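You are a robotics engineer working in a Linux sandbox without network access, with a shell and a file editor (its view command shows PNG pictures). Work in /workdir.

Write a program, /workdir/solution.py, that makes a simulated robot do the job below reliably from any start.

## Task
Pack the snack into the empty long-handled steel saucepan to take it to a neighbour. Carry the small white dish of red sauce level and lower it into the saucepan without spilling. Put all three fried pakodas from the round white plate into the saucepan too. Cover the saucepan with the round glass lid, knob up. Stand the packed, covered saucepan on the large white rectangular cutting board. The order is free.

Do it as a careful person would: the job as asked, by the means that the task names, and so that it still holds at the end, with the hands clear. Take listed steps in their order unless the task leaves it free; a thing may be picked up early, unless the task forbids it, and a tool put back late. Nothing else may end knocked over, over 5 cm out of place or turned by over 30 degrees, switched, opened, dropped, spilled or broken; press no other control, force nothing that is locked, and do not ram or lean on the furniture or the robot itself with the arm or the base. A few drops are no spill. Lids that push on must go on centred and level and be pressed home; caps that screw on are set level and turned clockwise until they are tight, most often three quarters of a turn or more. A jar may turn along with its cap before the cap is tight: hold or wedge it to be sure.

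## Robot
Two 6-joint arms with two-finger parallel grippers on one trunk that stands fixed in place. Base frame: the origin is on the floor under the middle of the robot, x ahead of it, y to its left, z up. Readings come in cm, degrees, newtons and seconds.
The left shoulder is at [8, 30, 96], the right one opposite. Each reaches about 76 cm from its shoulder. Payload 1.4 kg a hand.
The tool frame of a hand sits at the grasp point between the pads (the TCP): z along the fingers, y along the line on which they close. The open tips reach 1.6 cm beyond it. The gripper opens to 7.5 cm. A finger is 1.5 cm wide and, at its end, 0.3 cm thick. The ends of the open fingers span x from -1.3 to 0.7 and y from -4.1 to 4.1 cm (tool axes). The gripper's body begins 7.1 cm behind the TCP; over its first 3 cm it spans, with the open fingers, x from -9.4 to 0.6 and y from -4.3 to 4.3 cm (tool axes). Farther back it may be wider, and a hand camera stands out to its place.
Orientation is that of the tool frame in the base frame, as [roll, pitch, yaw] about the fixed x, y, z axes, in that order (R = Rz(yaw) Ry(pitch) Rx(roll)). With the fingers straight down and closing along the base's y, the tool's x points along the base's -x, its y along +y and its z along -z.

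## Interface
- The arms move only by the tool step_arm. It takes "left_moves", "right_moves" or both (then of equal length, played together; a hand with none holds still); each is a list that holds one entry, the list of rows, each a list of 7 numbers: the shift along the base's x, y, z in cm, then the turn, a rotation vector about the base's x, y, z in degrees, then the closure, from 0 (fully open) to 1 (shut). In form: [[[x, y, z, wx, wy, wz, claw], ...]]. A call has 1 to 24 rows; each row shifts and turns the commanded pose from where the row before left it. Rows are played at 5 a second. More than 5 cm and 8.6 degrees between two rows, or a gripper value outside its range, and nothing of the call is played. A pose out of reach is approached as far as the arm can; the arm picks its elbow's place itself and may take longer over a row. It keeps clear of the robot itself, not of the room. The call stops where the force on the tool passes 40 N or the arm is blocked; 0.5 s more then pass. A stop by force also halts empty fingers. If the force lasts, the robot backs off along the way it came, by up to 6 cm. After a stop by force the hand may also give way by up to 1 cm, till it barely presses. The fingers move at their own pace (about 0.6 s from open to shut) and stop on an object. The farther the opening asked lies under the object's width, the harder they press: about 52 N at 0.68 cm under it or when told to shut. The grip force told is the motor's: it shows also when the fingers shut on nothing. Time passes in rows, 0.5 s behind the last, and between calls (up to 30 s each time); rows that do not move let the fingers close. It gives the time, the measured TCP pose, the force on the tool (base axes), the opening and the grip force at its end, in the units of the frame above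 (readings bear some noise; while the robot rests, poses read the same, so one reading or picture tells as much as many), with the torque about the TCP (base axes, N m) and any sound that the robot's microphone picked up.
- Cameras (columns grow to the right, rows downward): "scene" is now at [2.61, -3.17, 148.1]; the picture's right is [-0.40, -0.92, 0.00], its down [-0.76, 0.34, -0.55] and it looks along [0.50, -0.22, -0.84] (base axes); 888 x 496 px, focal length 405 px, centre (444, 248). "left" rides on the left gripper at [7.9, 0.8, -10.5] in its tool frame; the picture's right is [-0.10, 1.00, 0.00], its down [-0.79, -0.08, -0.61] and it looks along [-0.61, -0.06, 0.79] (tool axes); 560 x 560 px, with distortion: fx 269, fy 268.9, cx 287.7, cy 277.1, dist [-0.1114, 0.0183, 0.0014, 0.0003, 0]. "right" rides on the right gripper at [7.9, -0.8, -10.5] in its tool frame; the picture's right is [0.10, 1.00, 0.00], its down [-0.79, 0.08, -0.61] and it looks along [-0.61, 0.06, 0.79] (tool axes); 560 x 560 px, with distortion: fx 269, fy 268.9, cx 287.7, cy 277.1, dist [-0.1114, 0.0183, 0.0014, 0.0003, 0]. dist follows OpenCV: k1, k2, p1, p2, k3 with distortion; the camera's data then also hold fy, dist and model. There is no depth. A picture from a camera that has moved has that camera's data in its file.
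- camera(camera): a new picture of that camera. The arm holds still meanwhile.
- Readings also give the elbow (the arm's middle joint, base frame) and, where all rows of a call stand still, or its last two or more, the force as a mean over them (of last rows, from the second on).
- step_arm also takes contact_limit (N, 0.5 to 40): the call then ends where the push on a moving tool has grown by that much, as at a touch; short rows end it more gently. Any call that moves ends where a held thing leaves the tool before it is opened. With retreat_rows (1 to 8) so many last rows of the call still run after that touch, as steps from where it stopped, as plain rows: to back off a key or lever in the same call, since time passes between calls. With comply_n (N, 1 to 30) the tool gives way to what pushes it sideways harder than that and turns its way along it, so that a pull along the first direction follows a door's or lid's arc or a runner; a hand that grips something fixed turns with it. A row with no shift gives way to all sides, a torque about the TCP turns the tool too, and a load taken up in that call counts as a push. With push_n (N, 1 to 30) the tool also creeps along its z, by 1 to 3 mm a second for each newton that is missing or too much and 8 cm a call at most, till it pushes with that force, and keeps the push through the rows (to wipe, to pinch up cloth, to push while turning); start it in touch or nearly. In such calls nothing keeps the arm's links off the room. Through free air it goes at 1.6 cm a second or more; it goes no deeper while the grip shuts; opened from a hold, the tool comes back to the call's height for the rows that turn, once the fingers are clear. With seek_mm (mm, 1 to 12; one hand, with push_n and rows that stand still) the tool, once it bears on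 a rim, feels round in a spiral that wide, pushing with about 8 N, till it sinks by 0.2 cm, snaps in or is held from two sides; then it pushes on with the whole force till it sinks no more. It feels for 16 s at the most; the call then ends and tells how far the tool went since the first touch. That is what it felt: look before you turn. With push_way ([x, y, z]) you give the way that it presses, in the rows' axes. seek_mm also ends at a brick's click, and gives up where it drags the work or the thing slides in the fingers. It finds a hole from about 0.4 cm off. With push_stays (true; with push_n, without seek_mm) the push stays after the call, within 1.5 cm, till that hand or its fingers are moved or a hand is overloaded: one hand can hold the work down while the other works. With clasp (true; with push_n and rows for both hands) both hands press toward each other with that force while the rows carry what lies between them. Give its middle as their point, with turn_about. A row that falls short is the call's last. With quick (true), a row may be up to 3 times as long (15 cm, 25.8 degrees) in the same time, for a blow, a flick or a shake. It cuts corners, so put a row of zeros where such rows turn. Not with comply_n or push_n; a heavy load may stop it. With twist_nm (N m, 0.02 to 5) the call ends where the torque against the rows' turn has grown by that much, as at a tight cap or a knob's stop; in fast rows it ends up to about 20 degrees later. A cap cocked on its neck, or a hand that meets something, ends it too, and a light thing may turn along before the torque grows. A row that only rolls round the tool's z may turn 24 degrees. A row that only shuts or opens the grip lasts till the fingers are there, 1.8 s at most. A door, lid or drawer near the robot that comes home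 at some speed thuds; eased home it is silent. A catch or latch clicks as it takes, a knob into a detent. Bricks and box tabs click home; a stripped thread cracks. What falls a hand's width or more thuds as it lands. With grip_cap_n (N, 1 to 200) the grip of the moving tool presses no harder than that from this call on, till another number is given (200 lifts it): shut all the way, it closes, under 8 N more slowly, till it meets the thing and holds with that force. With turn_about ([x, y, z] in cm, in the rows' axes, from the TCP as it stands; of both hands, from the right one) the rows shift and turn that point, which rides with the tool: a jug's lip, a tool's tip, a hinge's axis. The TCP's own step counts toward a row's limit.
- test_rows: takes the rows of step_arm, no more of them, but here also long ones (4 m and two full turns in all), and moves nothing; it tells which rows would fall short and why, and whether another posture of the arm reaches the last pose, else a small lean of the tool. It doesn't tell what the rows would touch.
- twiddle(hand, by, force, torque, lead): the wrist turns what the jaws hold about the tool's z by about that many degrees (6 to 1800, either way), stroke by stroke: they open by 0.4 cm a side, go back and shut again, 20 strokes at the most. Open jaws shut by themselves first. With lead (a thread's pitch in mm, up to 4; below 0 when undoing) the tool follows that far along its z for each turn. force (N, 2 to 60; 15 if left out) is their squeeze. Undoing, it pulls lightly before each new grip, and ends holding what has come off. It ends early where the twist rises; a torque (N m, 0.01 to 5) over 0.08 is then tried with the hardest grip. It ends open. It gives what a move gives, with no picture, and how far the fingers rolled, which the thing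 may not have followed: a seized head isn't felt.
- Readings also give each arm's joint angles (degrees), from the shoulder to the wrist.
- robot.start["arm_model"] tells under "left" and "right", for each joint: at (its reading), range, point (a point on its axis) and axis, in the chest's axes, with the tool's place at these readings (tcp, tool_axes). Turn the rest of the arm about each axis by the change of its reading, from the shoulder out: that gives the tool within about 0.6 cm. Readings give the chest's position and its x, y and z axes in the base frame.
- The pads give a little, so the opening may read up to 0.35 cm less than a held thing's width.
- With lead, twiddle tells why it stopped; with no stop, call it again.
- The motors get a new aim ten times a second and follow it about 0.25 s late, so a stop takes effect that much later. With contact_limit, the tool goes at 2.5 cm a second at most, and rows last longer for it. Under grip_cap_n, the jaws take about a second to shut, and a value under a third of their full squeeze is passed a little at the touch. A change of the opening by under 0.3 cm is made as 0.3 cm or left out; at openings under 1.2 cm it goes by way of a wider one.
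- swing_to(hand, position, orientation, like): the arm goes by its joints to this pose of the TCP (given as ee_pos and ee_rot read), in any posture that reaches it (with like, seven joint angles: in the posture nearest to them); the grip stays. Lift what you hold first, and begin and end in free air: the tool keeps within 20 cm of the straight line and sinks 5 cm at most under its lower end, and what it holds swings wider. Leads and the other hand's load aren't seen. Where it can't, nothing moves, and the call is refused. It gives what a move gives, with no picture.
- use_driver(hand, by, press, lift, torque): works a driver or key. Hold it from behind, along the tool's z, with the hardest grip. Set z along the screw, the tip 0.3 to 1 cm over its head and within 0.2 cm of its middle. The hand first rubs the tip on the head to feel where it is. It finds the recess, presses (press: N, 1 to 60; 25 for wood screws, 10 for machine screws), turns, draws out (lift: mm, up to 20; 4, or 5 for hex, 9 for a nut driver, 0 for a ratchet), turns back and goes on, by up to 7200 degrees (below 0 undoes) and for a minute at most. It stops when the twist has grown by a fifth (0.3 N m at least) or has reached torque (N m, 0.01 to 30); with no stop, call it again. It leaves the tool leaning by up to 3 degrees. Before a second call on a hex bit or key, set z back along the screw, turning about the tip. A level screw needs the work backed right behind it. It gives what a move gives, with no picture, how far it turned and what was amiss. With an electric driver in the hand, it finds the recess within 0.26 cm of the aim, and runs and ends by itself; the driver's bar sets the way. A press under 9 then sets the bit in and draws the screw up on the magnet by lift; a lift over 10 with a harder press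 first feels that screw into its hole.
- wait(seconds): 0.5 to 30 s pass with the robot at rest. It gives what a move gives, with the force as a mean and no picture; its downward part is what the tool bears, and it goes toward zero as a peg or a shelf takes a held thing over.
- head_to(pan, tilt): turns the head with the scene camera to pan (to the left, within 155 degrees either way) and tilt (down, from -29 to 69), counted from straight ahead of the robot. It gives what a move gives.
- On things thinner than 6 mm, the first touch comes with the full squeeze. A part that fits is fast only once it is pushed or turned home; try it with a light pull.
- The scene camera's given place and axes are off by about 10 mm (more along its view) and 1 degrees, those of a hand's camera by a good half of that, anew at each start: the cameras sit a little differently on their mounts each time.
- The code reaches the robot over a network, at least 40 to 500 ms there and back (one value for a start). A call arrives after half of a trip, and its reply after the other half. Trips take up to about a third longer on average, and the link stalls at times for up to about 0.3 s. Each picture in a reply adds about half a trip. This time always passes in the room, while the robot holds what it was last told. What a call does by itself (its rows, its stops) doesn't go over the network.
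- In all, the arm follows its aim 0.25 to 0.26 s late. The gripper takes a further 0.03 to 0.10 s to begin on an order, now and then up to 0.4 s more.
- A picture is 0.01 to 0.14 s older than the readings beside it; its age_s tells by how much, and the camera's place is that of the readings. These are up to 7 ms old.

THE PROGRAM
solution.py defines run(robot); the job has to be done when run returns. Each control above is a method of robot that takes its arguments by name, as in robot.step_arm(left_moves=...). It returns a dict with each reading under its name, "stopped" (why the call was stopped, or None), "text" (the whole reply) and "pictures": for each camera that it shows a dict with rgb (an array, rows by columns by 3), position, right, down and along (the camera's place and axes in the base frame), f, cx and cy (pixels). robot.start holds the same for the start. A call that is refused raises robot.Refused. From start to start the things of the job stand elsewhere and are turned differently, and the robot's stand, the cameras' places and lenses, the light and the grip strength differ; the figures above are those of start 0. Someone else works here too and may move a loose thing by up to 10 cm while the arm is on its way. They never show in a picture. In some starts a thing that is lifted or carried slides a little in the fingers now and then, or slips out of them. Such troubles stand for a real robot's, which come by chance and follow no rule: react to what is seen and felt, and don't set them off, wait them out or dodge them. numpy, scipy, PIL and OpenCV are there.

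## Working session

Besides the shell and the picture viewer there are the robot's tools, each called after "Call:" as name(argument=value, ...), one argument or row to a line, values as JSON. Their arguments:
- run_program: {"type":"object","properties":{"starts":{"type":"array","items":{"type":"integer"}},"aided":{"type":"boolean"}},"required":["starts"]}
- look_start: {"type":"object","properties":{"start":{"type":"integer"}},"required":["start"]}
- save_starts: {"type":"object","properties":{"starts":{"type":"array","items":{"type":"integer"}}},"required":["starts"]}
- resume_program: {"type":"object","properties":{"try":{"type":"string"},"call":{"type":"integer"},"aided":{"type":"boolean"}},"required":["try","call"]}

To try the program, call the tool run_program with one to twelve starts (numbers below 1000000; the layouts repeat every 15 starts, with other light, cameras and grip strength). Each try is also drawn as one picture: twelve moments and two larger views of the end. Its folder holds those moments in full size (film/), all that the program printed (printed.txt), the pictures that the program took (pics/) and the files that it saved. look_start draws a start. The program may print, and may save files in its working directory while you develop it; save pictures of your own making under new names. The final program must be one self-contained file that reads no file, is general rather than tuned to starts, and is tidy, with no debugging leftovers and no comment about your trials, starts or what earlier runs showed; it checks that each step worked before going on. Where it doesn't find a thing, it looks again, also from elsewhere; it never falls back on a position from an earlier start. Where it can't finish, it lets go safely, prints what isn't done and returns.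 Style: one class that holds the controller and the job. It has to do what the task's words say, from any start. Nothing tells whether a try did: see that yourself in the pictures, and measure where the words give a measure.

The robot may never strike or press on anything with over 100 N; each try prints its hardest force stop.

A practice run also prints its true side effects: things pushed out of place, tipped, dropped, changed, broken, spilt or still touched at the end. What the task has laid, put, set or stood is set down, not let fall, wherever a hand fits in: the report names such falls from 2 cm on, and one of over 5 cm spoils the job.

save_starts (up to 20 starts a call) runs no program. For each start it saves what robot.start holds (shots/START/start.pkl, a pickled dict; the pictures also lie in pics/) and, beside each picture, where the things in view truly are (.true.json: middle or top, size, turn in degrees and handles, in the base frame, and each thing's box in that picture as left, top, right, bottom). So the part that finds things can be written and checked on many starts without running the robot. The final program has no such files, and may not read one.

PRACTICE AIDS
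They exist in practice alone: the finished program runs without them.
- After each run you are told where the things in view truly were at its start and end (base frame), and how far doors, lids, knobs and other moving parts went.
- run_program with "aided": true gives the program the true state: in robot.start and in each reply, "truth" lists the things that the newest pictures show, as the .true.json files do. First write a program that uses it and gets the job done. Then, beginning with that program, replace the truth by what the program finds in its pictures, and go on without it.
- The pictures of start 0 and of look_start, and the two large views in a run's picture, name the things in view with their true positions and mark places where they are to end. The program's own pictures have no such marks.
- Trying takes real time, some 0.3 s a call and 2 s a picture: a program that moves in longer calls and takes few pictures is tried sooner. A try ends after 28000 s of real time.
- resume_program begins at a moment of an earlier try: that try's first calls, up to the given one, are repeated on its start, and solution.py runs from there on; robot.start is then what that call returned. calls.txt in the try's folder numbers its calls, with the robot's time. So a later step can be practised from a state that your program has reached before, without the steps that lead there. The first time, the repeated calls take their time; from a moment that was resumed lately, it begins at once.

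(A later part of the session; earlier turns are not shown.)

```bash
cd /workdir/dev; cat p2_core.py p4_look.py
```

```text
class SnackPacker:
    """The controller of both arms and the job that they do."""

    def __init__(self, robot):
        self.robot = robot
        self.reading = robot.start
        chest = np.array(robot.start["chest position"], float)
        self.arm = {hand: read_arm(robot.start["arm_model"][hand], chest) for hand in HANDS}
        self.claw = dict.fromkeys(HANDS, 0.0)
        self.mount = {}
        self.base = dict.fromkeys(RIMS, 0.0)
        self.tilt = dict.fromkeys(GRIPS, np.zeros(3))
        self.handle, self.narrow = 0.0, 0j
        self.loose, self.packed, self.lookalikes, self.delivered = [], [], None, 0
        self.held = self.head = None
        self.way_out = dict.fromkeys(HANDS, ())
        self.state = np.zeros(STATE_SIZE)
        self.state[STATE["counter"]] = COUNTER_HEIGHT
        self.cov = np.eye(STATE_SIZE)
        self.forget("scene", [0.8, 0.8, 1.5, DEG, DEG, DEG])
        self.forget("counter", 0.5)
        for name in RIMS:
            self.forget(name, 30.0)
        for hand in HANDS:
            arm = self.arm[hand]
            working = inverse(arm, arm.points[1] + [46, 0, 0], leaning(0, 25 * DEG), arm.at)[0]
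            shift = forward(arm, working)[2][:3] / 0.5
            self.cov[np.ix_(STATE[hand], STATE[hand])] = np.linalg.inv(np.eye(6) / (3.5 * DEG) ** 2 + shift.T @ shift)

    # ------------------------------------------------------------------------ estimates

    def forget(self, name, spread):
        """Make a part of the state as uncertain as given, and independent of the rest."""
        index = STATE[name]
        self.cov[index, :] = self.cov[:, index] = 0
        self.cov[index, index] = np.square(spread)

    def known(self, name):
        return bool(self.cov[STATE[name][0], STATE[name][0]] < 10 ** 2)

    @property
    def counter(self):
        return self.state[STATE["counter"]][0]

    def rim(self, name, state=None):
        """The middle of a thing's rim."""
        state = self.state if state is None else state
        return np.r_[state[STATE[name][:2]], state[STATE["counter"]] + self.base[name] + RIMS[name][1]]

    @property
    def pan_floor(self):
        return self.counter + self.base["pan"] + PAN_FLOOR

    @property
    def covered(self):
        return self.base["lid"] > LID_ON_PAN - 1

    def lid_seat(self):
        return self.resting("lid", self.rim("pan"), self.base["pan"] + LID_ON_PAN)[0]

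    def as_it_lies(self, name, positions, rots):
        """Tool poses meant for a level thing, tipped along with it."""
        tipped, middle = turn(self.tilt[name]), self.place_of(name)
        return middle + (positions - middle) @ tipped.T, tipped @ rots

    def place_of(self, name):
        """The middle of a thing's rim, or of the pakoda whose turn it is."""
        return self.loose[0] if name == "pakoda" else self.rim(name)

    def board_axes(self):
        """The directions of the board's depth, away from the robot, and of its width."""
        yaw = self.state[STATE["board"]][2]
        return heading(yaw), heading(yaw + np.pi / 2)

    def on_board(self, points):
        """How far points lie inside the board's edges."""
        return (BOARD_SIZE / 2 - np.abs((points - self.rim("board")) @ np.array(self.board_axes()).T)).min(axis=-1)

    def in_pan(self, point):
        return bool(flat(point - self.rim("pan")) < PAN_INSIDE - 1)

    def support(self, name, place):
        """The height over the counter of what bears a thing at a place."""
        if name == "lid" and flat(place - self.rim("pan")) < 5:
            return self.base["pan"] + LID_ON_PAN
        if name in ("dish", "pakoda") and self.in_pan(place):
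            return self.base["pan"] + PAN_FLOOR
        if name in ("dish", "pakoda") and flat(place - self.rim("plate")) < RIMS["plate"][0]:
            return self.base["plate"] + PLATE_FLOOR
        return RIMS["board"][1] if name != "board" and self.known("board") and self.on_board(place) > 0 else 0.0

    def pakoda_level(self, place):
        """The middle of a pakoda that lies at a place."""
        return at_height(place, self.counter + self.support("pakoda", place) + PAKODA_MIDDLE)

    def note_move(self, name, was, place, angle=0.0):
        """Bring the estimates up to date with the move of a thing and of what lies in it or on it."""
        def borne(point):
            return name in ("pan", "plate") and flat(point - was) < RIMS[name][0] - 1

        def along(point):
            return carried(point, np.eye(3), was, place, angle)[0]

        if name == "pakoda":
            self.loose.pop(0)
            (self.packed if self.in_pan(place) else self.loose).append(self.pakoda_level(place))
            return
        self.state[STATE[name][:2]] = place[:2]
        self.base[name], self.tilt[name] = self.support(name, place), np.zeros(3)
        for other in ("dish", "lid"):
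            if borne(self.rim(other)) and self.base[other] > 0:
                self.note_move(other, self.rim(other), along(self.rim(other)))
                self.forget(other, 0.6)
        for places in (self.loose, self.packed):
            places[:] = [self.pakoda_level(along(point)) if borne(point) else point for point in places]
        if name == "pan":
            self.handle = wrap(self.handle + angle)

    def joints(self, hand):
        return np.array(self.reading[hand + "_joint angles"])[JOINTS] * DEG

    def read_pose(self, hand):
        return (np.array(self.reading[hand + "_ee_pos"], float),
                Rotation.from_euler("xyz", self.reading[hand + "_ee_rot"], degrees=True).as_matrix())

    def exact_joints(self, hand):
        """The joint readings, refined by the finer reading of the tool's pose."""
        return inverse(self.arm[hand], *self.read_pose(hand), self.joints(hand))[0]

    def pose(self, hand):
        """The tool's true pose as far as it is known."""
        return forward(self.arm[hand], self.exact_joints(hand) + self.state[STATE[hand]])[:2]

    def in_reach(self, points):
        """Whether points lie in the arms' reach and not among the things behind the board's middle."""
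        behind = ((points - self.rim("board")) @ self.board_axes()[0] > 2) & (self.on_board(points) < -1)
        near = np.min([flat(points - arm.points[1]) for arm in self.arm.values()], axis=0) < 78
        return near & ~(behind & self.known("board"))

    def gap(self, hand):
        return self.reading[hand + "_finger_gap"]

    # ------------------------------------------------------------------------ seeing

    def picture(self, camera):
        view = read_picture(self.robot.camera(camera=camera)["pictures"][camera])
        view.camera, view.given = camera, (view.position, view.axes)
        if camera in self.mount:
            view.joints = self.exact_joints(camera)
            view.hidden = self.gripper_mask(camera)
        if camera in self.mount or camera == "scene":
            self.forget("play", PLAY)
            self.state[STATE["play"]] = 0
            view.position, view.axes = self.camera_pose(view, self.state)
        hidden = np.zeros(view.grey.shape, np.uint8)
        for shape in self.own_shapes(camera):
            points = (shape - view.position) @ view.axes.T
            if points[:, 2].max() > 0.5:
                pixels = np.clip(to_pixels(view, points[points[:, 2] > 0.5]), -3000, 3000).astype(np.int32)
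                cv2.fillConvexPoly(hidden, cv2.convexHull(pixels), 1)
        view.hidden = view.hidden | (cv2.dilate(hidden, np.ones((7, 7))) > 0)
        return view

    def own_shapes(self, camera):
        """Clouds of points round what the robot itself puts in a camera's way."""
        shapes = [placed(self.held.points, *self.pose(self.held.hand))] if self.held else []
        ball = np.vstack([circle(1, 8) @ np.roll(np.eye(3), k, axis=0) for k in range(3)])
        for hand in self.mount if camera == "scene" else ():
            tcp, tool, _, joints = forward(self.arm[hand], self.exact_joints(hand) + self.state[STATE[hand]])
            body, lens = tcp + tool @ [-3, 0, -8], tcp + tool @ self.mount[hand].position
            links = [(joints[1], joints[2], 6), (joints[2], joints[3], 5), (joints[3], body, 5),
                     (body, tcp + tool @ [-1, 0, -2], 4), (tcp - 12 * tool[:, 2], lens, 1.8)]
            shapes += [np.vstack([start + radius * ball, end + radius * ball]) for start, end, radius in links]
        return shapes

    def camera_pose(self, view, state):
        error = state[STATE[view.camera]]
        if view.camera == "scene":
            position, axes = view.given
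            return position + error[:3] @ axes, turn(error[3:]) @ axes
        tcp, tool = forward(self.arm[view.camera], view.joints + error)[:2]
        play, mount = state[STATE["play"]], self.mount[view.camera]
        tool = turn(play[3:]) @ tool
        return tcp + play[:3] + tool @ mount.position, mount.axes @ tool.T

    def gripper_mask(self, hand):
        """The pixels that the hand's own gripper hides at its present opening."""
        masks = self.mount[hand].masks
        nearest = min(masks, key=lambda gap: abs(gap - self.gap(hand)))
        width = 5 + 2 * int(12 * abs(nearest - self.gap(hand)))
        return cv2.dilate(masks[nearest], np.ones((5, width))) > 0

    def calibrate_mount(self, hand):
        """Fit the hand camera's mount to a picture of the open fingers; tell whether it fits well."""
        view = self.picture(hand)
        tcp, tool = self.read_pose(hand)
        position, axes = view.given
        mount = fit_mount(view, SIDE[hand], self.gap(hand), (position - tcp) @ tool, axes @ tool)
        mount.masks = {self.gap(hand): gripper_outline(view)[0]}
        mount.view = view
        view.hidden = cv2.dilate(mount.masks[self.gap(hand)], np.ones((15, 15))) > 0
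        self.mount[hand] = mount
        return mount.good

    def candidates(self, view, name, near, within):
        """Values of a thing's state at which its outline shows in a picture, the best first."""
        middle, cell = at_height(near, self.rim(name)[2]), 0.5 if name == "board" else 0.25
        if name == "board":
            shapes = [(silhouette(name, np.zeros(3), yaw), [yaw]) for yaw in degrees(-85, 90, 5)]
        else:
            middle -= SAUCE_DEPTH * UP * (name == "dish")
            radius = SAUCE_RADIUS - 0.2 if name == "dish" else RIMS[name][0]
            shapes = [(circle(radius * scale, 144), []) for scale in (0.92, 0.96, 1.0, 1.04, 1.08)]
        plan = plan_view(view, name, middle, within + flat(shapes[-1][0]).max() + 2, cell)
        responses = outline_responses(plan, [outline for outline, _ in shapes])
        response = responses.max(axis=0) * (flat(plan.points - middle) < within) * (self.in_reach(plan.points) | (name == "board"))
        return [np.r_[plan.points[cell][:2], shapes[responses[:, cell[0], cell[1]].argmax()][1]]
                for cell in peaks(response, int(2 / plan.cell), 0.08)[:40] if looks_like(view, name, plan.points[cell])]

    def outline(self, view, name, state):
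        """A thing's outline in a camera's axes, if the state is as given."""
        position, axes = self.camera_pose(view, state)
        eye = position - self.rim(name, state)
        return (silhouette(name, eye, *state[STATE[name][2:]]) - eye) @ axes.T

    def fit_thing(self, view, name, guess, mean, cov, spans=None):
        spans = spans or ((6, 4, 3, 2) if view.camera == "scene" else (12, 8, 5, 3, 3))
        free = np.r_[STATE[view.camera], STATE["counter"], STATE[name], STATE["play"][:6 * (view.camera in HANDS)]]
        return fit_outline(view, name, lambda state: self.outline(view, name, state), guess, mean, cov, free, spans)

    def fit_in_place(self, view, name, guess=None, spans=None):
        """Fit a thing's outline, taking it to be where it was."""
        index, cov = STATE[name][:2], self.cov.copy()
        cov[index, index] += 0.1 ** 2
        return self.fit_thing(view, name, self.state if guess is None else guess, self.state, cov, spans)

    def search(self, view, name, near, within):
        """The best fit of a thing's outline anywhere near a place in a picture, or None."""
        index = STATE[name]
        loose = self.cov.copy()
        loose[index, :] = loose[:, index] = 0
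        loose[index, index] = 100.0

        def fit_from(place):
            guess = self.state.copy()
            guess[index] = place
            return self.fit_thing(view, name, guess, guess, loose)

        def good(fit):
            position, axes = self.camera_pose(view, fit.state)
            fitted = SimpleNamespace(**{**vars(view), "position": position, "axes": axes})
            return fit.support > 0.4 and fit.match > 0.58 and looks_like(fitted, name, self.rim(name, fit.state))

        fits = [fit_from(place) for place in self.candidates(view, name, near, within)[:4]]
        best = max(fits, key=lambda fit: fit.support, default=None)
        if best and best.match < 0.8:
            fits += [fit_from(best.state[index] + np.pad(nudge[:2], (0, len(index) - 2))) for nudge in circle(0.8, 5)]
        return max(filter(good, fits), key=lambda fit: fit.support, default=None)

    def sight(self, view, name, near=None, within=13.0):
        """Find a thing in a picture and update all estimates with it. At the place where the
        thing was, a part of its outline will do; elsewhere most of it has to show.

        Gives the middle of its rim as it lies relative to that camera, or None if it isn't seen.
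        """
        index, was = STATE[name], self.rim(name)
        fit, moved = self.fit_in_place(view, name), False
        if not self.known(name) or fit.match < 0.8 or fit.support < 0.5:
            other = self.search(view, name, was if near is None else near, within)
            if other and not (self.known(name) and other.support < fit.support + 0.1 and fit.match > 0.6):
                jump = other.state[index] - self.state[index]
                spread = (other.cov + self.cov)[np.ix_(index, index)]
                moved = flat(jump) > 3 or jump @ np.linalg.solve(spread, jump) > 3.5 * len(index)
                fit = other if moved else self.fit_in_place(view, name, other.state, (3, 3))
            elif not self.known(name) or fit.support < 0.11 or fit.match < max(0.45, 0.9 - 1.5 * fit.support):
                return None
            elif fit.support < 0.33 or fit.match < 0.55:
                return was
        self.state, self.cov = fit.state, fit.cov
        if moved and name == "lid" and self.covered:
            shift, self.state[index] = self.rim(name) - was, was[:2]
            self.note_move("pan", self.rim("pan"), self.rim("pan") + shift)
        elif moved:
            self.note_move(name, was, self.rim(name))
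        view.position, view.axes = self.camera_pose(view, self.state)
        return self.as_felt(view, self.rim(name))

    def as_felt(self, view, point):
        """Where to send the tool for a point seen in a picture: the hand's play is taken out."""
        if view.camera == "scene":
            return point
        state = self.state.copy()
        state[STATE["play"]] = 0
        position, axes = self.camera_pose(view, state)
        return position + (view.axes @ (point - view.position)) @ axes

    def in_view(self, view, eyes, axes, points):
        """Which points a camera shows from one pose or from many, with the saucepan's wall in the way."""
        rays = points - eyes[..., None, :]
        seen = visible(view, to_pixels(view, rays @ np.swapaxes(axes, -1, -2)))
        pan = self.rim("pan")
        to_rim = np.clip((points[:, 2] + 0.5 - pan[2]) / np.minimum(rays[..., 2], -0.1), 0, 1)[..., None]
        inside = [flat(points - share * to_rim * rays - pan) < 8.4 for share in np.linspace(0, 1, 5)]
        return seen & (np.all(inside, axis=0) | ~np.any(inside, axis=0))

    def see_pakodas(self, view, known, middle, radius):
        """The pakodas that a picture shows round a point, and those known ones that it can't show."""
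        found = [self.as_felt(view, place) for place in find_pakodas(view, middle, radius)]
        return found + [place for place in known if all(flat(place - other) > 2.5 for other in found) and
                        (flat(place - middle) > radius or
                         not self.in_view(view, view.position, view.axes, place + circle(1.3, 6)).all())]

    def see_loose(self, view):
        """Find the pakodas on the plate and, while some are missing, those that lie astray. What
        looked like a pakoda elsewhere at the very first look is left alone."""
        plate = self.pakoda_level(self.rim("plate"))
        self.loose = self.see_pakodas(view, [], plate, 9.0)
        around = self.see_pakodas(view, [], plate - PLATE_FLOOR * UP, 36.0)
        if self.lookalikes is None:
            self.lookalikes = [place for place in around if flat(place - plate) > RIMS["plate"][0] + 1]
        for place in around:
            if (len(self.loose) + len(self.packed) < PAKODAS and self.in_reach(place)
                    and flat(place - self.rim("pan")) > RIMS["pan"][0]
                    and self.in_view(view, view.position, view.axes, place[None]).all()
                    and all(flat(place - other) > 3 for other in self.lookalikes + self.loose)):
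                self.loose.append(self.pakoda_level(place))

    def sight_cover(self, view):
        """Find how the lid lies on the saucepan. Its tilt tells where the saucepan is beneath it."""
        fit = fit_band(view, "lid", self.lid_seat())
        if fit.support < 0.5:
            return None
        place, (rise, *tilt) = self.as_felt(view, self.lid_seat() + fit.state[:3]), fit.state[2:]
        self.state[STATE["lid"]], self.base["lid"] = place[:2], self.base["pan"] + LID_ON_PAN + max(rise, 0)
        self.tilt["lid"] = np.r_[tilt, 0] * (length(tilt) + max(rise, 0) * 4 * DEG > 3.4 * DEG)
        if self.tilt["lid"].any():
            miss = np.cross(UP, self.tilt["lid"]) * max(MISS_PER_TILT, 1 / length(tilt))
            self.state[STATE["pan"]] = (place - miss)[:2]
        return self.rim("lid")

    def sight_dish(self, view):
        """Find the dish by its sauce or, where that lies askew, by its rim, which also shows how it leans."""
        self.note_move("dish", self.rim("dish"), self.rim("dish"))
        fit = fit_band(view, "dish", self.rim("dish")) if self.fit_in_place(view, "dish").match < 0.8 else None
        if fit is None or fit.support < 0.6:
            return self.sight(view, "dish")
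        place, tilt = self.as_felt(view, self.rim("dish") + fit.state[:3]), fit.state[3:]
        self.state[STATE["dish"]], self.tilt["dish"] = place[:2], np.r_[tilt, 0] * (length(tilt) > 4 * DEG)
        self.base["dish"] += DISH_FOOT * length(self.tilt["dish"])
        return at_height(place, self.rim("dish")[2])

    def find(self, view, name):
        """Where a picture shows a thing, at or near the place where it was; None if it doesn't."""
        if name == "lid" and self.covered and view.camera in HANDS:
            return self.sight_cover(view)
        if name == "dish" and view.camera in HANDS:
            return self.sight_dish(view)
        if name != "pakoda":
            return self.sight(view, name)
        was = self.loose[0]
        found = self.see_pakodas(view, [], was, 3.0)
        if not found:
            return None
        self.loose[0] = min(found, key=lambda place: flat(place - was))
        self.narrow = 0.6 * self.narrow + narrow_side(view, self.loose[0])
        return self.loose[0]

    def sight_all(self, view, first):
        """Find one thing in a picture, then refine the estimates with the others that it shows
        well; gives the place of the first."""
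        place = self.find(view, first)
        for name in [name for name in RIMS if name != first and not (self.covered and name in ("pan", "lid"))]:
            eye = view.position - self.rim(name)
            outline = self.rim(name) + silhouette(name, eye, *self.state[STATE[name][2:]])
            if length(eye) < min(45, 2 * eye[2]) and self.in_view(view, view.position, view.axes, outline).mean() > 0.75:
                fit = self.fit_in_place(view, name)
                if fit.match > 0.8 and fit.support > 0.5:
                    self.state, self.cov = fit.state, fit.cov
        return place
    # ------------------------------------------------------------------------ looking round

    def prepare(self):
        """Raise the hands, fit each hand camera's mount against the bright wall, and clear the view."""
        starts = {hand: self.pose(hand)[0] for hand in HANDS}
        self.move_both({hand: (at_height(start, self.counter + 16), leaning(self.radial(hand, start), 25 * DEG))
                        for hand, start in starts.items()})
        waiting = HANDS
        for azimuth, tilt in ((0, 105), (0, 120), (25, 110), (-15, 95)):
            self.move_both({hand: (np.array([40.0, SIDE[hand] * 32.0, self.counter + 32]),
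                                   leaning(SIDE[hand] * azimuth * DEG, tilt * DEG)) for hand in waiting})
            waiting = [hand for hand in waiting if not self.calibrate_mount(hand)]
            if not waiting:
                break
        for gap in (4.5, 2.5, 0.4):
            self.claw = dict.fromkeys(HANDS, 1 - gap / 7.5)
            self.play({hand: [STILL] * 3 for hand in HANDS})
            for hand in HANDS:
                self.mount[hand].masks[self.gap(hand)] = gripper_outline(self.picture(hand))[0]
        self.claw = dict.fromkeys(HANDS, 0.0)
        self.move_both({hand: self.park_pose(hand) for hand in HANDS})

    def survey(self):
        """Find everything with the head camera, turning the head where something doesn't show."""
        missing = ["board", "plate", "pan", "dish", "lid"]
        as_before = 0.15 * self.known("pan") * (np.abs(wrap(degrees(0, 359, 1) - self.handle)) < 25 * DEG)
        for pan, tilt in ((-8, 52), (-20, 47), (10, 56), (-35, 55)):
            if (pan, tilt) != self.head:
                self.head, self.reading = (pan, tilt), self.robot.head_to(pan=pan, tilt=tilt)
            view = self.picture("scene")
            for name in list(missing):
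                if self.shut_in(name) or self.sight_anywhere(view, name):
                    missing.remove(name)
                    if name == "pan" and not self.shut_in(name):
                        self.note_handle(view, as_before)
                    if name == "plate":
                        plate_view = view
            if not missing:
                self.see_loose(plate_view)
                return view
        raise Setback("nowhere in view: " + ", ".join(missing))

    def sight_anywhere(self, view, name):
        """Look for a thing near its last place, then all over the counter, then on the saucepan."""
        if self.known(name) and self.sight(view, name) is not None:
            return True
        last = self.base[name]
        for self.base[name] in (0.0, self.base["pan"] + LID_ON_PAN)[:1 + (name == "lid")]:
            if self.sight(view, name, np.array([52.0, -10.0]), 60) is not None:
                return True
        self.base[name] = last
        return False

    def shut_in(self, name):
        """Whether the saucepan's wall or its lid hides a thing from the head."""
        if name == "dish":
            return self.known(name) and self.in_pan(self.rim(name))
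        return name == "pan" and self.covered

    def note_handle(self, view, earlier):
        """Take the handle to point where a picture and earlier scores together say."""
        self.handle = wrap((handle_scores(view, self.rim("pan")) + earlier).argmax() * DEG)

    def look(self, hand, points, rots):
        """Take a picture from where the hand camera sees points best, with the tool turned much
        like one of the given orientations."""
        mount, middle = self.mount[hand], points.mean(axis=0)
        which, untilt, swing, rise, distance = grid(np.arange(len(rots)), degrees(0, 30, 10), degrees(-20, 20, 20),
                                                    degrees(25, 85, 10), [15, 19, 23, 28, 34])
        rots = turn(untilt[:, None] * heading(bearing(rots[which, :, 2]) + np.pi / 2)) @ rots[which]
        axes = mount.axes @ np.swapaxes(rots, 1, 2)
        eyes = middle + distance[:, None] * (np.outer(np.sin(rise), UP)
                                             - np.cos(rise)[:, None] * heading(bearing(axes[:, 2]) + swing))
        positions = eyes - rots @ mount.position
        liking = (12 * self.in_view(mount.view, eyes, axes, points).mean(axis=1) - 0.06 * distance - 1.5 * untilt
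                  + 2.5 * np.minimum(rise, 55 * DEG) - 0.3 * length(turn_between(self.pose(hand)[1], rots)))
        scores = self.rate(hand, [(positions, rots)], liking, self.body(hand, 7.5), self.obstacles(), 3.0, 1.0)
        if np.isinf(scores.max()):
            raise Setback(f"the {hand} hand has no place to look from")
        self.travel(hand, positions[scores.argmax()], rots[scores.argmax()])
        return self.picture(hand)

    def look_at(self, hand, name, rot=None, roll=0.0):
        """Find a thing with a hand camera, from other sides too if need be; gives the picture."""
        for swing in (0, 25 * DEG, -25 * DEG):
            middle = self.place_of(name)
            facing = leaning(self.radial(hand, middle) + swing, 40 * DEG, roll) if rot is None or swing else rot
            view = self.look(hand, middle + circle(3.0 if name == "pakoda" else RIMS[name][0] + 1.5, 16), facing[None])
            place = self.sight_all(view, name)
            if place is not None and name == "pan" and flat(place - middle) > 3.5:
                break
            if place is not None:
                return view
        raise Setback(f"the {name} isn't where it was")

    def calibrate(self):
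        """Learn the offsets of each arm's joints from views of the same things in unlike postures."""
        scores = 0
        for hand, nearest in (("left", "plate"), ("right", "lid")):
            for name, roll in ((nearest, -60), (nearest, 60), ("pan", 0)):
                view = self.look_at(hand, name, roll=SIDE[hand] * roll * DEG)
                scores = scores + handle_scores(view, self.rim("pan"))
            self.park(hand)
        self.note_handle(self.survey(), scores)

    def look_into_pan(self, hand):
        """Find the saucepan and the pakodas in it."""
        floor = at_height(self.rim("pan"), self.pan_floor + PAKODA_MIDDLE)
        points = np.vstack([floor + circle(6.0, 20), floor + circle(3.0, 8), self.rim("pan") + circle(9.5, 10)])
        view = self.look(hand, points, leaning(self.radial(hand, floor), 30 * DEG, degrees(-100, 100, 25)))
        if self.sight(view, "pan") is None or flat(self.rim("pan") - floor) > 2.5:
            raise Setback("the saucepan isn't where it was")
        self.packed = self.see_pakodas(view, self.packed, self.pakoda_level(self.rim("pan")), 6.8)
        return view

    def check_place(self, hand, name):
        """Where a thing is now, by the hand camera or else by the head; None if neither shows it.
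        At the lid's knob the hand camera sits too low to tell. The head is the coarser one, so
        only a clear move counts."""
        was = self.place_of(name)
        if "lid" not in (name, self.held and self.held.name):
            place = self.find(self.picture(hand), name)
            if place is not None or name == "pakoda":
                return place
        before = self.state.copy(), self.cov.copy(), dict(self.base), dict(self.tilt)
        place = self.find(self.picture("scene"), name)
        if place is not None and flat(place - was) < (3.0 if self.covered and name == "lid" else 1.5):
            (self.state, self.cov, self.base, self.tilt), place = before, was
        return place
```

```bash
cd /workdir/dev; cat devtail.py sum.sh o.sh; cat t_ff.py t_ff2.py; cat e13.py probe_head.txt probe.txt; cat sim.py; diff bak5/p3_move.py p3_move.py; diff bak5/p5_job.py p5_job.py
```

```text
import pickle,builtins,traceback,time,copy,zlib
np.set_printoptions(precision=2,suppress=True,linewidth=200)
_out=open('out.txt','w')
def print(*a): builtins.print(*a,file=_out,flush=True)
NAMES={'pan':'saucepan','dish':'dip dish','plate':'side plate','lid':'saucepan lid','board':'plastic board','pakoda':'pakoda'}
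class Spy:
    def __init__(s,robot):
        s.robot=robot;s.start=robot.start;s.Refused=robot.Refused;s.log=[];s.moves=[];s.wall=[];s.last=robot.start;s.tag='';s.truth={};s.calls=0;s.owner=None;s.note(robot.start)
    def note(s,r):
        fresh={}
        for t in r.get('truth') or []: fresh.setdefault(t['name'],[]).append(t)
        s.truth.update(fresh);s.fresh=fresh
    def __getattr__(s,name):
        def call(**kw):
            t0=time.time();r=getattr(s.robot,name)(**kw);s.calls+=1;s.note(r);s.wall.append((name,time.time()-t0,r.get('time_s')))
            if name=='camera':
                c=kw['camera'];o=s.owner
                tag='/'.join(f.name for f in traceback.extract_stack()[:-1] if hasattr(SnackPacker,f.name) and f.name not in('picture','do_job','look','attempt'))
                tag='/'.join(dict.fromkeys(tag.split('/')))
                s.log.append(dict(tag=tag,call=s.calls,cam=c,pic=r['pictures'][c],read={k:v for k,v in s.last.items() if k not in('pictures','truth')},truth=r.get('truth'),state=o.state.copy(),cov=o.cov.copy(),base=dict(o.base),
                    extra=copy.deepcopy({k:v for k,v in vars(o).items() if k not in('robot','spy','arm','mount','reading','state','cov','base')})))
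                print(f'  pic {len(s.log)-1} [{s.calls} {s.last["time_s"]}s] {c} {tag}')
            elif 'time_s' in r:
                s.last=r;s.moves.append(dict(call=s.calls,name=name,kw=kw,read={k:v for k,v in r.items() if k!='pictures'}))
                for l in r['text'].split('\n'):
                    if 'reach' in l or 'sound' in l or 'hear' in l: print('   !',s.calls,l)
                if r['stopped']: print('   STOP',s.calls,r['stopped'])
            return r
        return call
class Dev(SnackPacker):
    def __init__(s,robot):
        s.spy=Spy(robot);s.spy.owner=s;SnackPacker.__init__(s,s.spy)
    def say(s,h,t=''):
        r=s.reading;print(f'[{s.spy.calls} {r["time_s"]}s]',t,h,s.pose(h)[0],'gap',r[h+'_finger_gap'],'grip',r[h+'_grasp_force'],'F',r.get(h+'_mean force',r[h+'_contact_force']))
    def true(s,n,near=None):
        T=s.spy.truth.get(NAMES[n])
        if not T: return None
        t=min(T,key=lambda t:flat(np.array(t['centre'])-(near if near is not None else 0)));c=np.array(t['centre'])
        if n=='pan': c=c-8.3*heading(t['yaw']*DEG)
        return c,t
    def tell(s,n,est=None,t0=''):
        x=s.true(n,est)
        if x is None: print('     ',t0,n,'est',est);return
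        c,t=x;print('     ',t0,n,'true',c,'yaw',t['yaw'],'tilt',t['tilt'],t['foot_top_z'],'' if NAMES[n] in s.spy.fresh else '(old)','' if est is None else f'err {(est-c)[:2]}')
    def sight(s,view,name,*a,**k):
        r=SnackPacker.sight(s,view,name,*a,**k)
        if r is None: s.tell(name,s.rim(name),'NOT SEEN')
        else: s.tell(name,r,'seen')
        return r
    def see_pakodas(s,view,known,middle,radius):
        r=SnackPacker.see_pakodas(s,view,known,middle,radius)
        print('      pakodas',len(r),*[f'{p} err {(p-s.true("pakoda",p)[0])[:2] if s.true("pakoda",p) else ""}' for p in r])
        return r
    def move(s,h,p,R,**k):
        r=SnackPacker.move(s,h,p,R,**k);s.say(h,f'move short {r:.2f} rot {length(turn_between(s.pose(h)[1],R))/DEG:.1f}')
        if s.held: s.tell(s.held.name,None if s.held.name!='pakoda' else s.pose(h)[0])
        return r
    def set_gap(s,h,*a,**k):
        SnackPacker.set_gap(s,h,*a,**k);s.say(h,f'gap {a}')
    def take(s,h,n,*a,**k):
        print(f'== take {n} {h}');s.before_take(n);SnackPacker.take(s,h,n,*a,**k)
    def lift(s):
        h,n=s.held.hand,s.held.name
        if n!='pakoda': s.picture(h)
        SnackPacker.lift(s)
        if n!='pakoda': s.picture(h)
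        if n=='pan': s.picture('scene')
    def sight_cover(s,view):
        r=SnackPacker.sight_cover(s,view);print('   COVER',r,'tilt',s.tilt["lid"]/DEG,'base',s.base['lid']-s.base['pan'],'off',s.rim('lid')-s.rim('pan'));s.tell('lid',s.rim('lid'));s.tell('pan',s.rim('pan'));return r
    def sight_dish(s,view):
        r=SnackPacker.sight_dish(s,view)
        if s.tilt['dish'].any(): print('   LEAN',s.tilt['dish']/DEG);s.tell('dish',r)
        return r
    def before_take(s,n): pass
    def land(s,p,R):
        r=SnackPacker.land(s,p,R);s.say(s.held.hand,f'landed {r:.2f} {(s.pose(s.held.hand)[0]-p)}');s.tell(s.held.name);return r
    def let_go(s):
        n,h=s.held.name,s.held.hand;SnackPacker.let_go(s);s.tell(n,s.pose(h)[0] if n=='pakoda' else s.rim(n),'let go')
    def set_down(s,*a,**k):
        n=s.held.name;print(f'== set_down {n}',a[1:]);return SnackPacker.set_down(s,*a,**k)
    def save(s):
        for m in s.mount.values(): m.view=SimpleNamespace(**{k:v for k,v in vars(m.view).items() if k not in('fits','fit')})
        pickle.dump(dict(start=s.spy.start,log=s.spy.log,moves=s.spy.moves,wall=s.spy.wall,mount=s.mount,end={k:v for k,v in vars(s).items() if k not in('robot','spy')}),open('log.pkl','wb'))
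def run(robot):
    b=Dev(robot);t=time.process_time()
    try: main(b)
    except Exception: print(traceback.format_exc());builtins.print('EXC')
    finally:
        print('END',b.reading['time_s'],'calls',b.spy.calls,'pics',len(b.spy.log),'cpu',time.process_time()-t);b.save()
#!/bin/bash
for d in /workdir/runs/$(printf %03d $1)_start*; do s=${d##*start}; echo "#$s $(grep -E '^END' $d/out.txt | cut -c1-50) | $(grep -E '^(The job|Not done)' $d/out.txt | cut -c1-60)"; grep -E "Setback|COVER|Error|STOP" $d/out.txt | sed 's/  */ /g; s/stopped in row//' | cut -c1-${2:-120} | uniq -c | sed 's/  */ /g' | head -${3:-9}; done
#!/bin/bash
# compact view of out.txt: o.sh RUN START
cat /workdir/runs/$(printf %03d $1)_start$2/out.txt | sed 's/ *true / T/; s/ yaw / y/; s/ grip / g/; s/  */ /g; s/\[ /[/g; s/pack_pakodas/pp/; s/bring_pan_near/bpn/; s/move short/ms/; s/check_place/cp/'| cut -c1-${3:-150}
exec(open('off.py').read())
np.set_printoptions(precision=2,suppress=True,linewidth=200)
rec=[]
for d in sorted(sum([glob.glob(f'../runs/{int(r):03d}_start*') for r in '13,14,21,22,23,25'.split(',')],[])):
    try: D=pickle.load(open(d+'/log.pkl','rb'));st=D['end']['state']
    except Exception: continue
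    r=Fake();r.start=D['start'];b=SnackPacker(r);h='right';b.state[:12]=st[:12]
    aim=b.read_pose(h);qp=b.exact_joints(h);way=np.zeros(6)
    for m in D['moves']:
        R=m['read'];b.reading=R
        if h+'_moves' in m['kw']:
            rows=np.array(m['kw'][h+'_moves'][0])
            for row in rows: aim=aim[0]+row[:3],turn(row[3:6]*DEG)@aim[1]
            if R['stopped'] and h in R['stopped']: break
            q=b.exact_joints(h);way=np.where(np.abs(q-qp)>.4*DEG,np.sign(q-qp),way);qp=q
            T=R.get('truth') or [];P=[t for t in T if t['name']=='saucepan']
            if rows[-1,6]==1 and .4<R['right_finger_gap']<1.4 and P and P[0]['foot_top_z'][0]>88.4:
                P=P[0];c=np.array(P['centre'])-8.3*heading(P['yaw']*DEG)
                dish=[np.array(t['centre']) for t in T if t['name']=='dip dish' and flat(np.array(t['centre'])-c)<6]
                qa=inverse(b.arm[h],*aim,q)[0];tcp,tool,Jm,pts=forward(b.arm[h],q+st[6:12])
                rec.append(dict(run=d[8:],call=m['call'],dq=qa-q,q=q,way=way.copy(),J=Jm,tcp=tcp,tool=tool,c=c,yaw=P['yaw']*DEG,packed=m['call']>120,F=R['right_contact_force'],M=R['right_moment'],tilt=P['tilt']))
pickle.dump(rec,open('ff.pkl','wb'));print(len(rec))
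exec(open('off.py').read())
np.set_printoptions(precision=2,suppress=True,linewidth=200)
rec=pickle.load(open('ff.pkl','rb'))
def tau(r,x):
    m=1+x[0]*r['packed'];com=r['c']+x[1]/m*heading(r['yaw']);F=m*UP
    return r['J'].T@np.r_[F,np.cross(com-r['tcp'],F)]
def pred(r,x): return tau(r,x)*x[2:8]+x[8:14]*r['way']
f=least_squares(lambda x:np.concatenate([(pred(r,x)-r['dq']/DEG) for r in rec]),np.r_[.3,2,np.ones(6)*.1,np.ones(6)*.3],loss='soft_l1')
x=f.x;print('extra',x[0],'com',x[1],'compl',x[2:8]*100,'fric',x[8:14]);E=f.fun.reshape(-1,6);print('rms',E.std(0))
for run in sorted({r['run'] for r in rec},key=lambda s:(int(s.split('start')[1])%15,s)):
  for pk in (False,True):
    I=[i for i,r in enumerate(rec) if r['run']==run and r['packed']==pk]
    if not I: continue
    w=np.array([rec[i]['J']@E[i] for i in I]);T=np.array([tau(rec[i],x)*x[2:8] for i in I]);Dq=np.array([rec[i]['dq']/DEG-x[8:14]*rec[i]['way'] for i in I])
    print(run,int(run.split('start')[1])%15,'P' if pk else 'e',len(I),'scale',((T*Dq).sum(0)/((T*T).sum(0)+1e-9))[1:],'dz %.1f..%.1f'%(w[:,2].min()*DEG,w[:,2].max()*DEG),'tilt %.1f'%flat(w[:,3:]).max())
print('no friction, fixed constants')
C=np.array([0,1/8000,1/8000,1/1070,1/1070,1/1070])
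for W0,W1 in ((6.4,8.1),(6.6,8.6),(6.8,9.0)):
    o={False:[],True:[]}
    for r in rec:
        W=W1 if r['packed'] else W0;com=r['c']+16/W*heading(r['yaw']);F=W*UP
        e=r['J']@(C*(r['J'].T@np.r_[F,np.cross(com-r['tcp'],F)])-r['dq']);o[r['packed']].append([e[2],flat(e[:3]),flat(e[3:])/DEG])
    for k in o: print(W0,W1,k,np.percentile(o[k],[0,10,50,90,100],axis=0).T.round(1).tolist())
LEAD=np.array( [1.819, 0.797, 6.143, 5.278, -9.619, -1.058] )
OFF=np.array( [0.0075, 0.0354, -0.0394, 0.0989, 0.0113, -0.066] )
def probe(step,dj,J,Z):
    step(dj(Z,Z,Z),'still')
    step(dj(Z,Z,Z),'still')
    for k in range(5): step(dj(J(3,1)),'wrist+1')
    for k in range(3): step(dj(J(3,-1)),'wrist-1')
    step(dj(J(3,-3),J(3,-3),Z,Z,Z,J(3,3),J(3,3)),'w-6+6')
    step(dj(J(3,-3),J(3,-3),J(3,-2),Z,Z,Z,J(3,3),J(3,3)),'w-8+6')
    for k in range(3): step(dj(J(1,-1)),'shoulder-1')
    for k in range(3): step(dj(J(1,1)),'shoulder+1')
    for k in range(3): step(dj(J(2,-1)),'elbow-1')
    for k in range(3): step(dj(J(2,1)),'elbow+1')
    for k in range(8): step(dj(J(3,-1)),'wrist-1')
def run(robot):
    np.set_printoptions(precision=1,suppress=True,linewidth=200)
    b=SnackPacker(robot);h='right';arm=b.arm[h];b.state[STATE[h]]=OFF;b.claw[h]=1.0
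    p,R=b.read_pose(h);aim=[p+LEAD[:3],turn(LEAD[3:]*DEG)@R]
    def show(tag):
        q=b.exact_joints(h);qa=inverse(arm,*aim,q)[0];r=b.reading;p,R=b.read_pose(h)
        T={t['name']:t for t in r.get('truth') or []}.get('saucepan')
        print(f'{tag:10s}',r['time_s'],'q',q/DEG,'dq',(qa-q)/DEG,'lag %.1f rot %.1f true %.1f'%(length(aim[0]-p),length(turn_between(R,aim[1]))/DEG,length(turn_between(b.pose(h)[1],aim[1]))/DEG),'z',p[2],T and (T['tilt'],T['foot_top_z'][0]),(r.get('stopped') or '')[:50])
    def step(rows,tag):
        b.play({h:rows})
        for x in rows: aim[0]=aim[0]+x[:3];aim[1]=turn(x[3:6]*DEG)@aim[1]
        show(tag)
        if b.reading['stopped']: raise SystemExit
    def dj(*steps):
        qa=inverse(arm,*aim,b.exact_joints(h))[0];rows=[];cur=tuple(aim)
        for d in steps:
            qa=qa+np.array(d)*DEG;new=forward(arm,qa)[:2];rows.append(way_between(cur,new));cur=new
        return rows
    Z=[0]*6
    def J(k,d): return [d*(i==k) for i in range(6)]
    show('start')
    try: probe(step,dj,J,Z)
    except SystemExit: pass
def run(robot):
    np.set_printoptions(precision=1,suppress=True,linewidth=200)
    b=SnackPacker(robot);h='right';arm=b.arm[h];b.state[STATE[h]]=OFF;b.claw[h]=1.0
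    p,R=b.read_pose(h);aim=[p+LEAD[:3],turn(LEAD[3:]*DEG)@R]
    def show(tag):
        q=b.exact_joints(h);qa=inverse(arm,*aim,q)[0];r=b.reading;p,R=b.read_pose(h)
        T={t['name']:t for t in r.get('truth') or []}.get('saucepan')
        print(f'{tag:10s}',r['time_s'],'q',q/DEG,'dq',(qa-q)/DEG,'lag %.1f rot %.1f true %.1f'%(length(aim[0]-p),length(turn_between(R,aim[1]))/DEG,length(turn_between(b.pose(h)[1],aim[1]))/DEG),'z',p[2],T and (T['tilt'],T['foot_top_z'][0]),(r.get('stopped') or '')[:50])
    def step(rows,tag):
        b.play({h:rows})
        for x in rows: aim[0]=aim[0]+x[:3];aim[1]=turn(x[3:6]*DEG)@aim[1]
        show(tag)
        if b.reading['stopped']: raise SystemExit
    def dj(*steps):
        qa=inverse(arm,*aim,b.exact_joints(h))[0];rows=[];cur=tuple(aim)
        for d in steps:
            qa=qa+np.array(d)*DEG;new=forward(arm,qa)[:2];rows.append(way_between(cur,new));cur=new
        return rows
    Z=[0]*6
    def J(k,d): return [d*(i==k) for i in range(6)]
    show('start')
    try: probe(step,dj,J,Z)
    except SystemExit: pass
def probe(step,dj,J,Z):
    step(dj(Z,Z,Z),'still')
    step(dj(Z,Z,Z),'still')
    for k in range(5): step(dj(J(3,1)),'wrist+1')
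    for k in range(3): step(dj(J(3,-1)),'wrist-1')
    step(dj(J(3,-3),J(3,-3),Z,Z,Z,J(3,3),J(3,3)),'w-6+6')
    step(dj(J(3,-3),J(3,-3),J(3,-2),Z,Z,Z,J(3,3),J(3,3)),'w-8+6')
    for k in range(3): step(dj(J(1,-1)),'shoulder-1')
    for k in range(3): step(dj(J(1,1)),'shoulder+1')
    for k in range(3): step(dj(J(2,-1)),'elbow-1')
    for k in range(3): step(dj(J(2,1)),'elbow+1')
    for k in range(8): step(dj(J(3,-1)),'wrist-1')
# kinematic stand-in for the robot: checks the planning on all layouts
exec(open('off.py').read())
import lay,time,traceback
START=pickle.load(open('../shots/0/start.pkl','rb'));MOUNT=V.load(10)['mount'];PIC=V.load(10)['log'][0]['pic']
class Kin:
    def __init__(s):
        s.start=START;s.r={k:v for k,v in START.items() if k!='pictures'};s.t=0;s.calls=0
    def step_arm(s,**kw):
        b=s.b;s.calls+=1
        for h in HANDS:
            if h+'_moves' not in kw: continue
            p,R=b.read_pose(h);q=b.joints(h);rows=np.array(kw[h+'_moves'][0])
            assert length(rows[:,:3]).max()<=5 and length(rows[:,3:6]).max()<=8.6
            for row in rows:
                p=p+row[:3];R=turn(row[3:6]*DEG)@R;q,miss=inverse(b.arm[h],p,R,q)
                if miss>.3: s.log.append(f'MISS{miss:.1f}')
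                s.elbow=min(s.elbow,q[2]/DEG)
            p,R=forward(b.arm[h],q)[:2];J=np.zeros(7);J[JOINTS]=q/DEG;g=7.5*(1-rows[-1,6])
            s.r={**s.r,h+'_ee_pos':p,h+'_ee_rot':Rotation.from_matrix(R).as_euler('xyz',degrees=True),h+'_joint angles':J,h+'_finger_gap':g if g>0 else s.width,'stopped':None}
        s.t+=len(rows)*.2+.9
        return s.r
    def head_to(s,**k): return s.r
    class Refused(Exception): pass
class Sim(SnackPacker):
    def __init__(s,l,off=None):
        r=Kin();SnackPacker.__init__(s,r);r.b=s;r.log=[];r.elbow=180;s.mount=MOUNT
        for h in HANDS:
            v=read_picture(PIC);v.hidden=cv2.dilate(MOUNT[h].masks[max(MOUNT[h].masks)],np.ones((15,15)))>0;MOUNT[h].view=v
            if off is not None: s.state[STATE[h]]=off
        for n in ('pan','dish','plate','lid','board'): s.state[STATE[n][:2]]=l[n];s.forget(n,.3)
        s.handle=l['handle']*DEG;s.loose=[s.pakoda_level(p) for p in l['pakodas']]
    def calibrate_mount(s,h): return True
    def prepare(s):
        s.move_both({h:(at_height(s.pose(h)[0],103),leaning(s.radial(h,s.pose(h)[0]),25*DEG)) for h in HANDS});s.move_both({h:s.park_pose(h) for h in HANDS})
    def survey(s): pass
    def see_loose(s,v): pass
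    def calibrate(s): pass
    def picture(s,c): return None
    def find(s,v,n): return s.place_of(n)
    def sight(s,v,n,**k): return s.place_of(n)
    def sight_all(s,v,n): return s.place_of(n)
    def see_pakodas(s,v,known,*a): return known
    def land(s,p,R): s.move(s.held.hand,p,R);return 0
    def recover(s): raise RuntimeError('setback')
    def travel(s,h,p,R,*a):
        try: SnackPacker.travel(s,h,p,R,*a)
        except Setback:
            a,A=s.pose(h);print('TRAVEL',a,np.array(posture(s.arm[h],a,A))/[1,DEG,DEG,DEG],p,np.array(posture(s.arm[h],p,R))/[1,DEG,DEG,DEG],s.spare(h,a,A),s.spare(h,p,R),length(turn_between(A,R))/DEG,traceback.extract_stack()[-2].name);raise
    def look(s,h,pts,rots):
        SnackPacker.look(s,h,pts,rots);p,R=s.pose(h);m=s.mount[h];e=p+R@m.position;d=e-pts.mean(0)
        if VERB: s.robot.log.append(f'(see {s.in_view(m.view,e,m.axes@R.T,pts).mean():.2f} el{np.degrees(np.arctan2(d[2],flat(d))):.0f} d{length(d):.0f})')
    def take(s,h,n,planner):
        s.robot.width={'dish':.3,'pan':.7,'lid':3.9,'pakoda':2.8}[n];SnackPacker.take(s,h,n,planner)
        g=s.held.grasp;R=g.rots[0];p=g.positions[0]
        if n=='pakoda': s.robot.log.append(f'\n   take th{np.degrees(np.arccos(-R[2,2])):.0f} close{wrap(2*bearing(R[:,1]))/2/DEG:.0f} ytilt{np.degrees(R[2,1]):.0f} z{p[2]:.1f} sp{s.spare(h,p,R):.1f}')
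        if n!='pakoda': s.robot.log.append(f'\n   {n} th{np.degrees(np.arccos(-R[2,2])):.0f} sw{wrap(bearing(R[:,2])-s.radial(h,p))/DEG:.0f} sp{s.spare(h,p,R):.1f}')
    def set_down(s,planner,target=None):
        h,n=s.held.hand,s.held.name;pl=planner()
        if pl is not None and n!='pakoda':
            P=np.array([k[0] for k in pl.keys])[None];R=np.array([k[1] for k in pl.keys])[None];P,R=between(P,R,5)
            room=clearance(placed(hand_points(s.gap(h)+GRIPS[n].parting,s.mount[h],.6),P,R),s.obstacles('floors','counter',*s.parts(n))).min()
            d=pl.spot-s.rim('pan');w=f'r{flat(d):.1f}@{wrap(bearing(d)-s.radial(h,s.rim("pan")))/DEG:.0f}' if target=='pan' else f'{pl.spot[:2].round(1)} d{s.distance("left" if target!="board" else h,pl.spot):.1f}'
            s.robot.log.append(f'-> {w} room{room:.1f} sp{s.spare(h,P,R).min():.1f} sc{pl.score:.1f}')
        SnackPacker.set_down(s,planner,target)
VERB='v' in sys.argv
LID={1:[44.5,-49.5]}
if __name__=='__main__':
  for k in eval(sys.argv[1]):
    l=lay.layout(k);b=Sim(l);t=time.time()
    try: b.do_job()
    except RuntimeError: pass
    except Exception: traceback.print_exc()
    print(k,f'd{flat(l["pan"]-[8,30]):.1f} hd{l["handle"]} T{b.robot.t:.0f} calls{b.robot.calls} elbow{b.robot.elbow:.0f} cpu{time.time()-t:.0f}',*b.robot.log)
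74c74
<         rows = {hand: [[*map(float, row), self.claw[hand]] for row in list(part) + [np.zeros(6)] * (count - len(part))]
---
>         rows = {hand: [[*map(float, row), self.claw[hand]] for row in list(part) + [STILL] * (count - len(part))]
88d87
<         A stop takes back the lead by which the soft arm bears its load; that slack is noted.
93d91
<         held.slack = straight_rows(reached, held.aim, 1.2) if STALLED in stopped and held.aim[0][2] > reached[0][2] else []
94a93
>             held.slack = held.slack + way_between(reached, held.aim) if STALLED in stopped else STILL
131c130,140
<         return [row for start, end in zip(poses, poses[1:]) for row in straight_rows(start, end, pace)] + [np.zeros(6)]
---
>         return [row for ends in zip(poses, poses[1:]) for row in straight_rows(way_between(*ends), pace)] + [STILL]
> 
>     def bear(self, rows):
>         """Play rows with a load. The soft arm bears it by trailing its command, but a call that
>         ends with a long lead counts as stalled and lets the arm sag. So the command is slackened
>         at the end of the call, and the slack is taken up at the start of the next."""
>         held = self.held
>         rows = straight_rows(held.slack, 2.0) + rows
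>         heavy = length((way_between(self.pose(held.hand), held.aim) + held.slack)[3:]) > SAFE_LEAD
>         held.slack = heavy * FRICTION_SHARE * (way_between(self.read_pose(held.hand), held.aim) + held.slack)
>         return self.play({held.hand: rows + [STILL, -held.slack / 2, -held.slack / 2] * bool(heavy)})
134,135c143,154
<         """Take the tool through poses; a loaded arm that has stalled first takes up its slack."""
<         return self.play({hand: (self.held.slack if self.held else []) + self.rows_through(hand, keys, pace)})
---
>         """Take the tool through poses; a loaded arm that stalls takes up its load once more."""
>         rows = self.rows_through(hand, keys, pace)
>         if not self.held:
>             return self.play({hand: rows})
>         for part in np.array_split(rows, 1 + len(rows) // 18):
>             stopped = self.bear(list(part))
>             if STALLED in stopped:
>                 stopped = self.bear([STILL])
>             if stopped:
>                 self.held.slack = STILL
>                 break
>         return stopped
138,139c157,158
<         """Move the tool straight to a pose and correct what the soft joints leave over. A loaded
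<         arm that stalls below the pose tries again. Gives the distance by which it stays short."""
---
>         """Move the tool straight to a pose and correct what the soft joints leave over.
>         Gives the distance by which it stays short."""
146,147c165
<             sagged = STALLED in stopped and self.held and tcp[2] < position[2]
<             if not sagged and (miss < within or (stopped and SHIFTED not in stopped) or (count > 2 and corrected > 3)):
---
>             if miss < within or (stopped and SHIFTED not in stopped) or (count > 2 and corrected > 3):
186c204
<         if tries > 1 and self.held and (SHIFTED in stopped or self.held.slack):
---
>         if tries > 1 and SHIFTED in stopped:
199c217
<             self.play({hand: [np.zeros(6)] * 3}, grip_cap_n=force)
---
>             self.play({hand: [STILL] * 3}, grip_cap_n=force)
89c89
<             self.play({hand: [np.r_[1.6 * over * UP, 0, 0, 0], np.zeros(6)]})
---
>             self.play({hand: [np.r_[1.6 * over * UP, 0, 0, 0], STILL]})
98c98
<                                     points=middle + thing_points(name, self.handle) @ plan.rot, slack=[], slid=False)
---
>                                     points=middle + thing_points(name, self.handle) @ plan.rot, slack=STILL, slid=False)
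158c158
<             stopped = self.play({hand: self.rows_through(hand, [(position, rot)], 0.7)})
---
>             stopped = self.go(hand, [(position, rot)], 0.7)
162c162
<         goal = self.as_read(hand, position, rot)
---
>         goal, self.held.slack = self.as_read(hand, position, rot), STILL
166c166
<             self.play({hand: straight_rows(self.held.aim, eased, 0.8) + [np.zeros(6)]})
---
>             self.play({hand: straight_rows(way_between(self.held.aim, eased), 0.8) + [STILL]})
```

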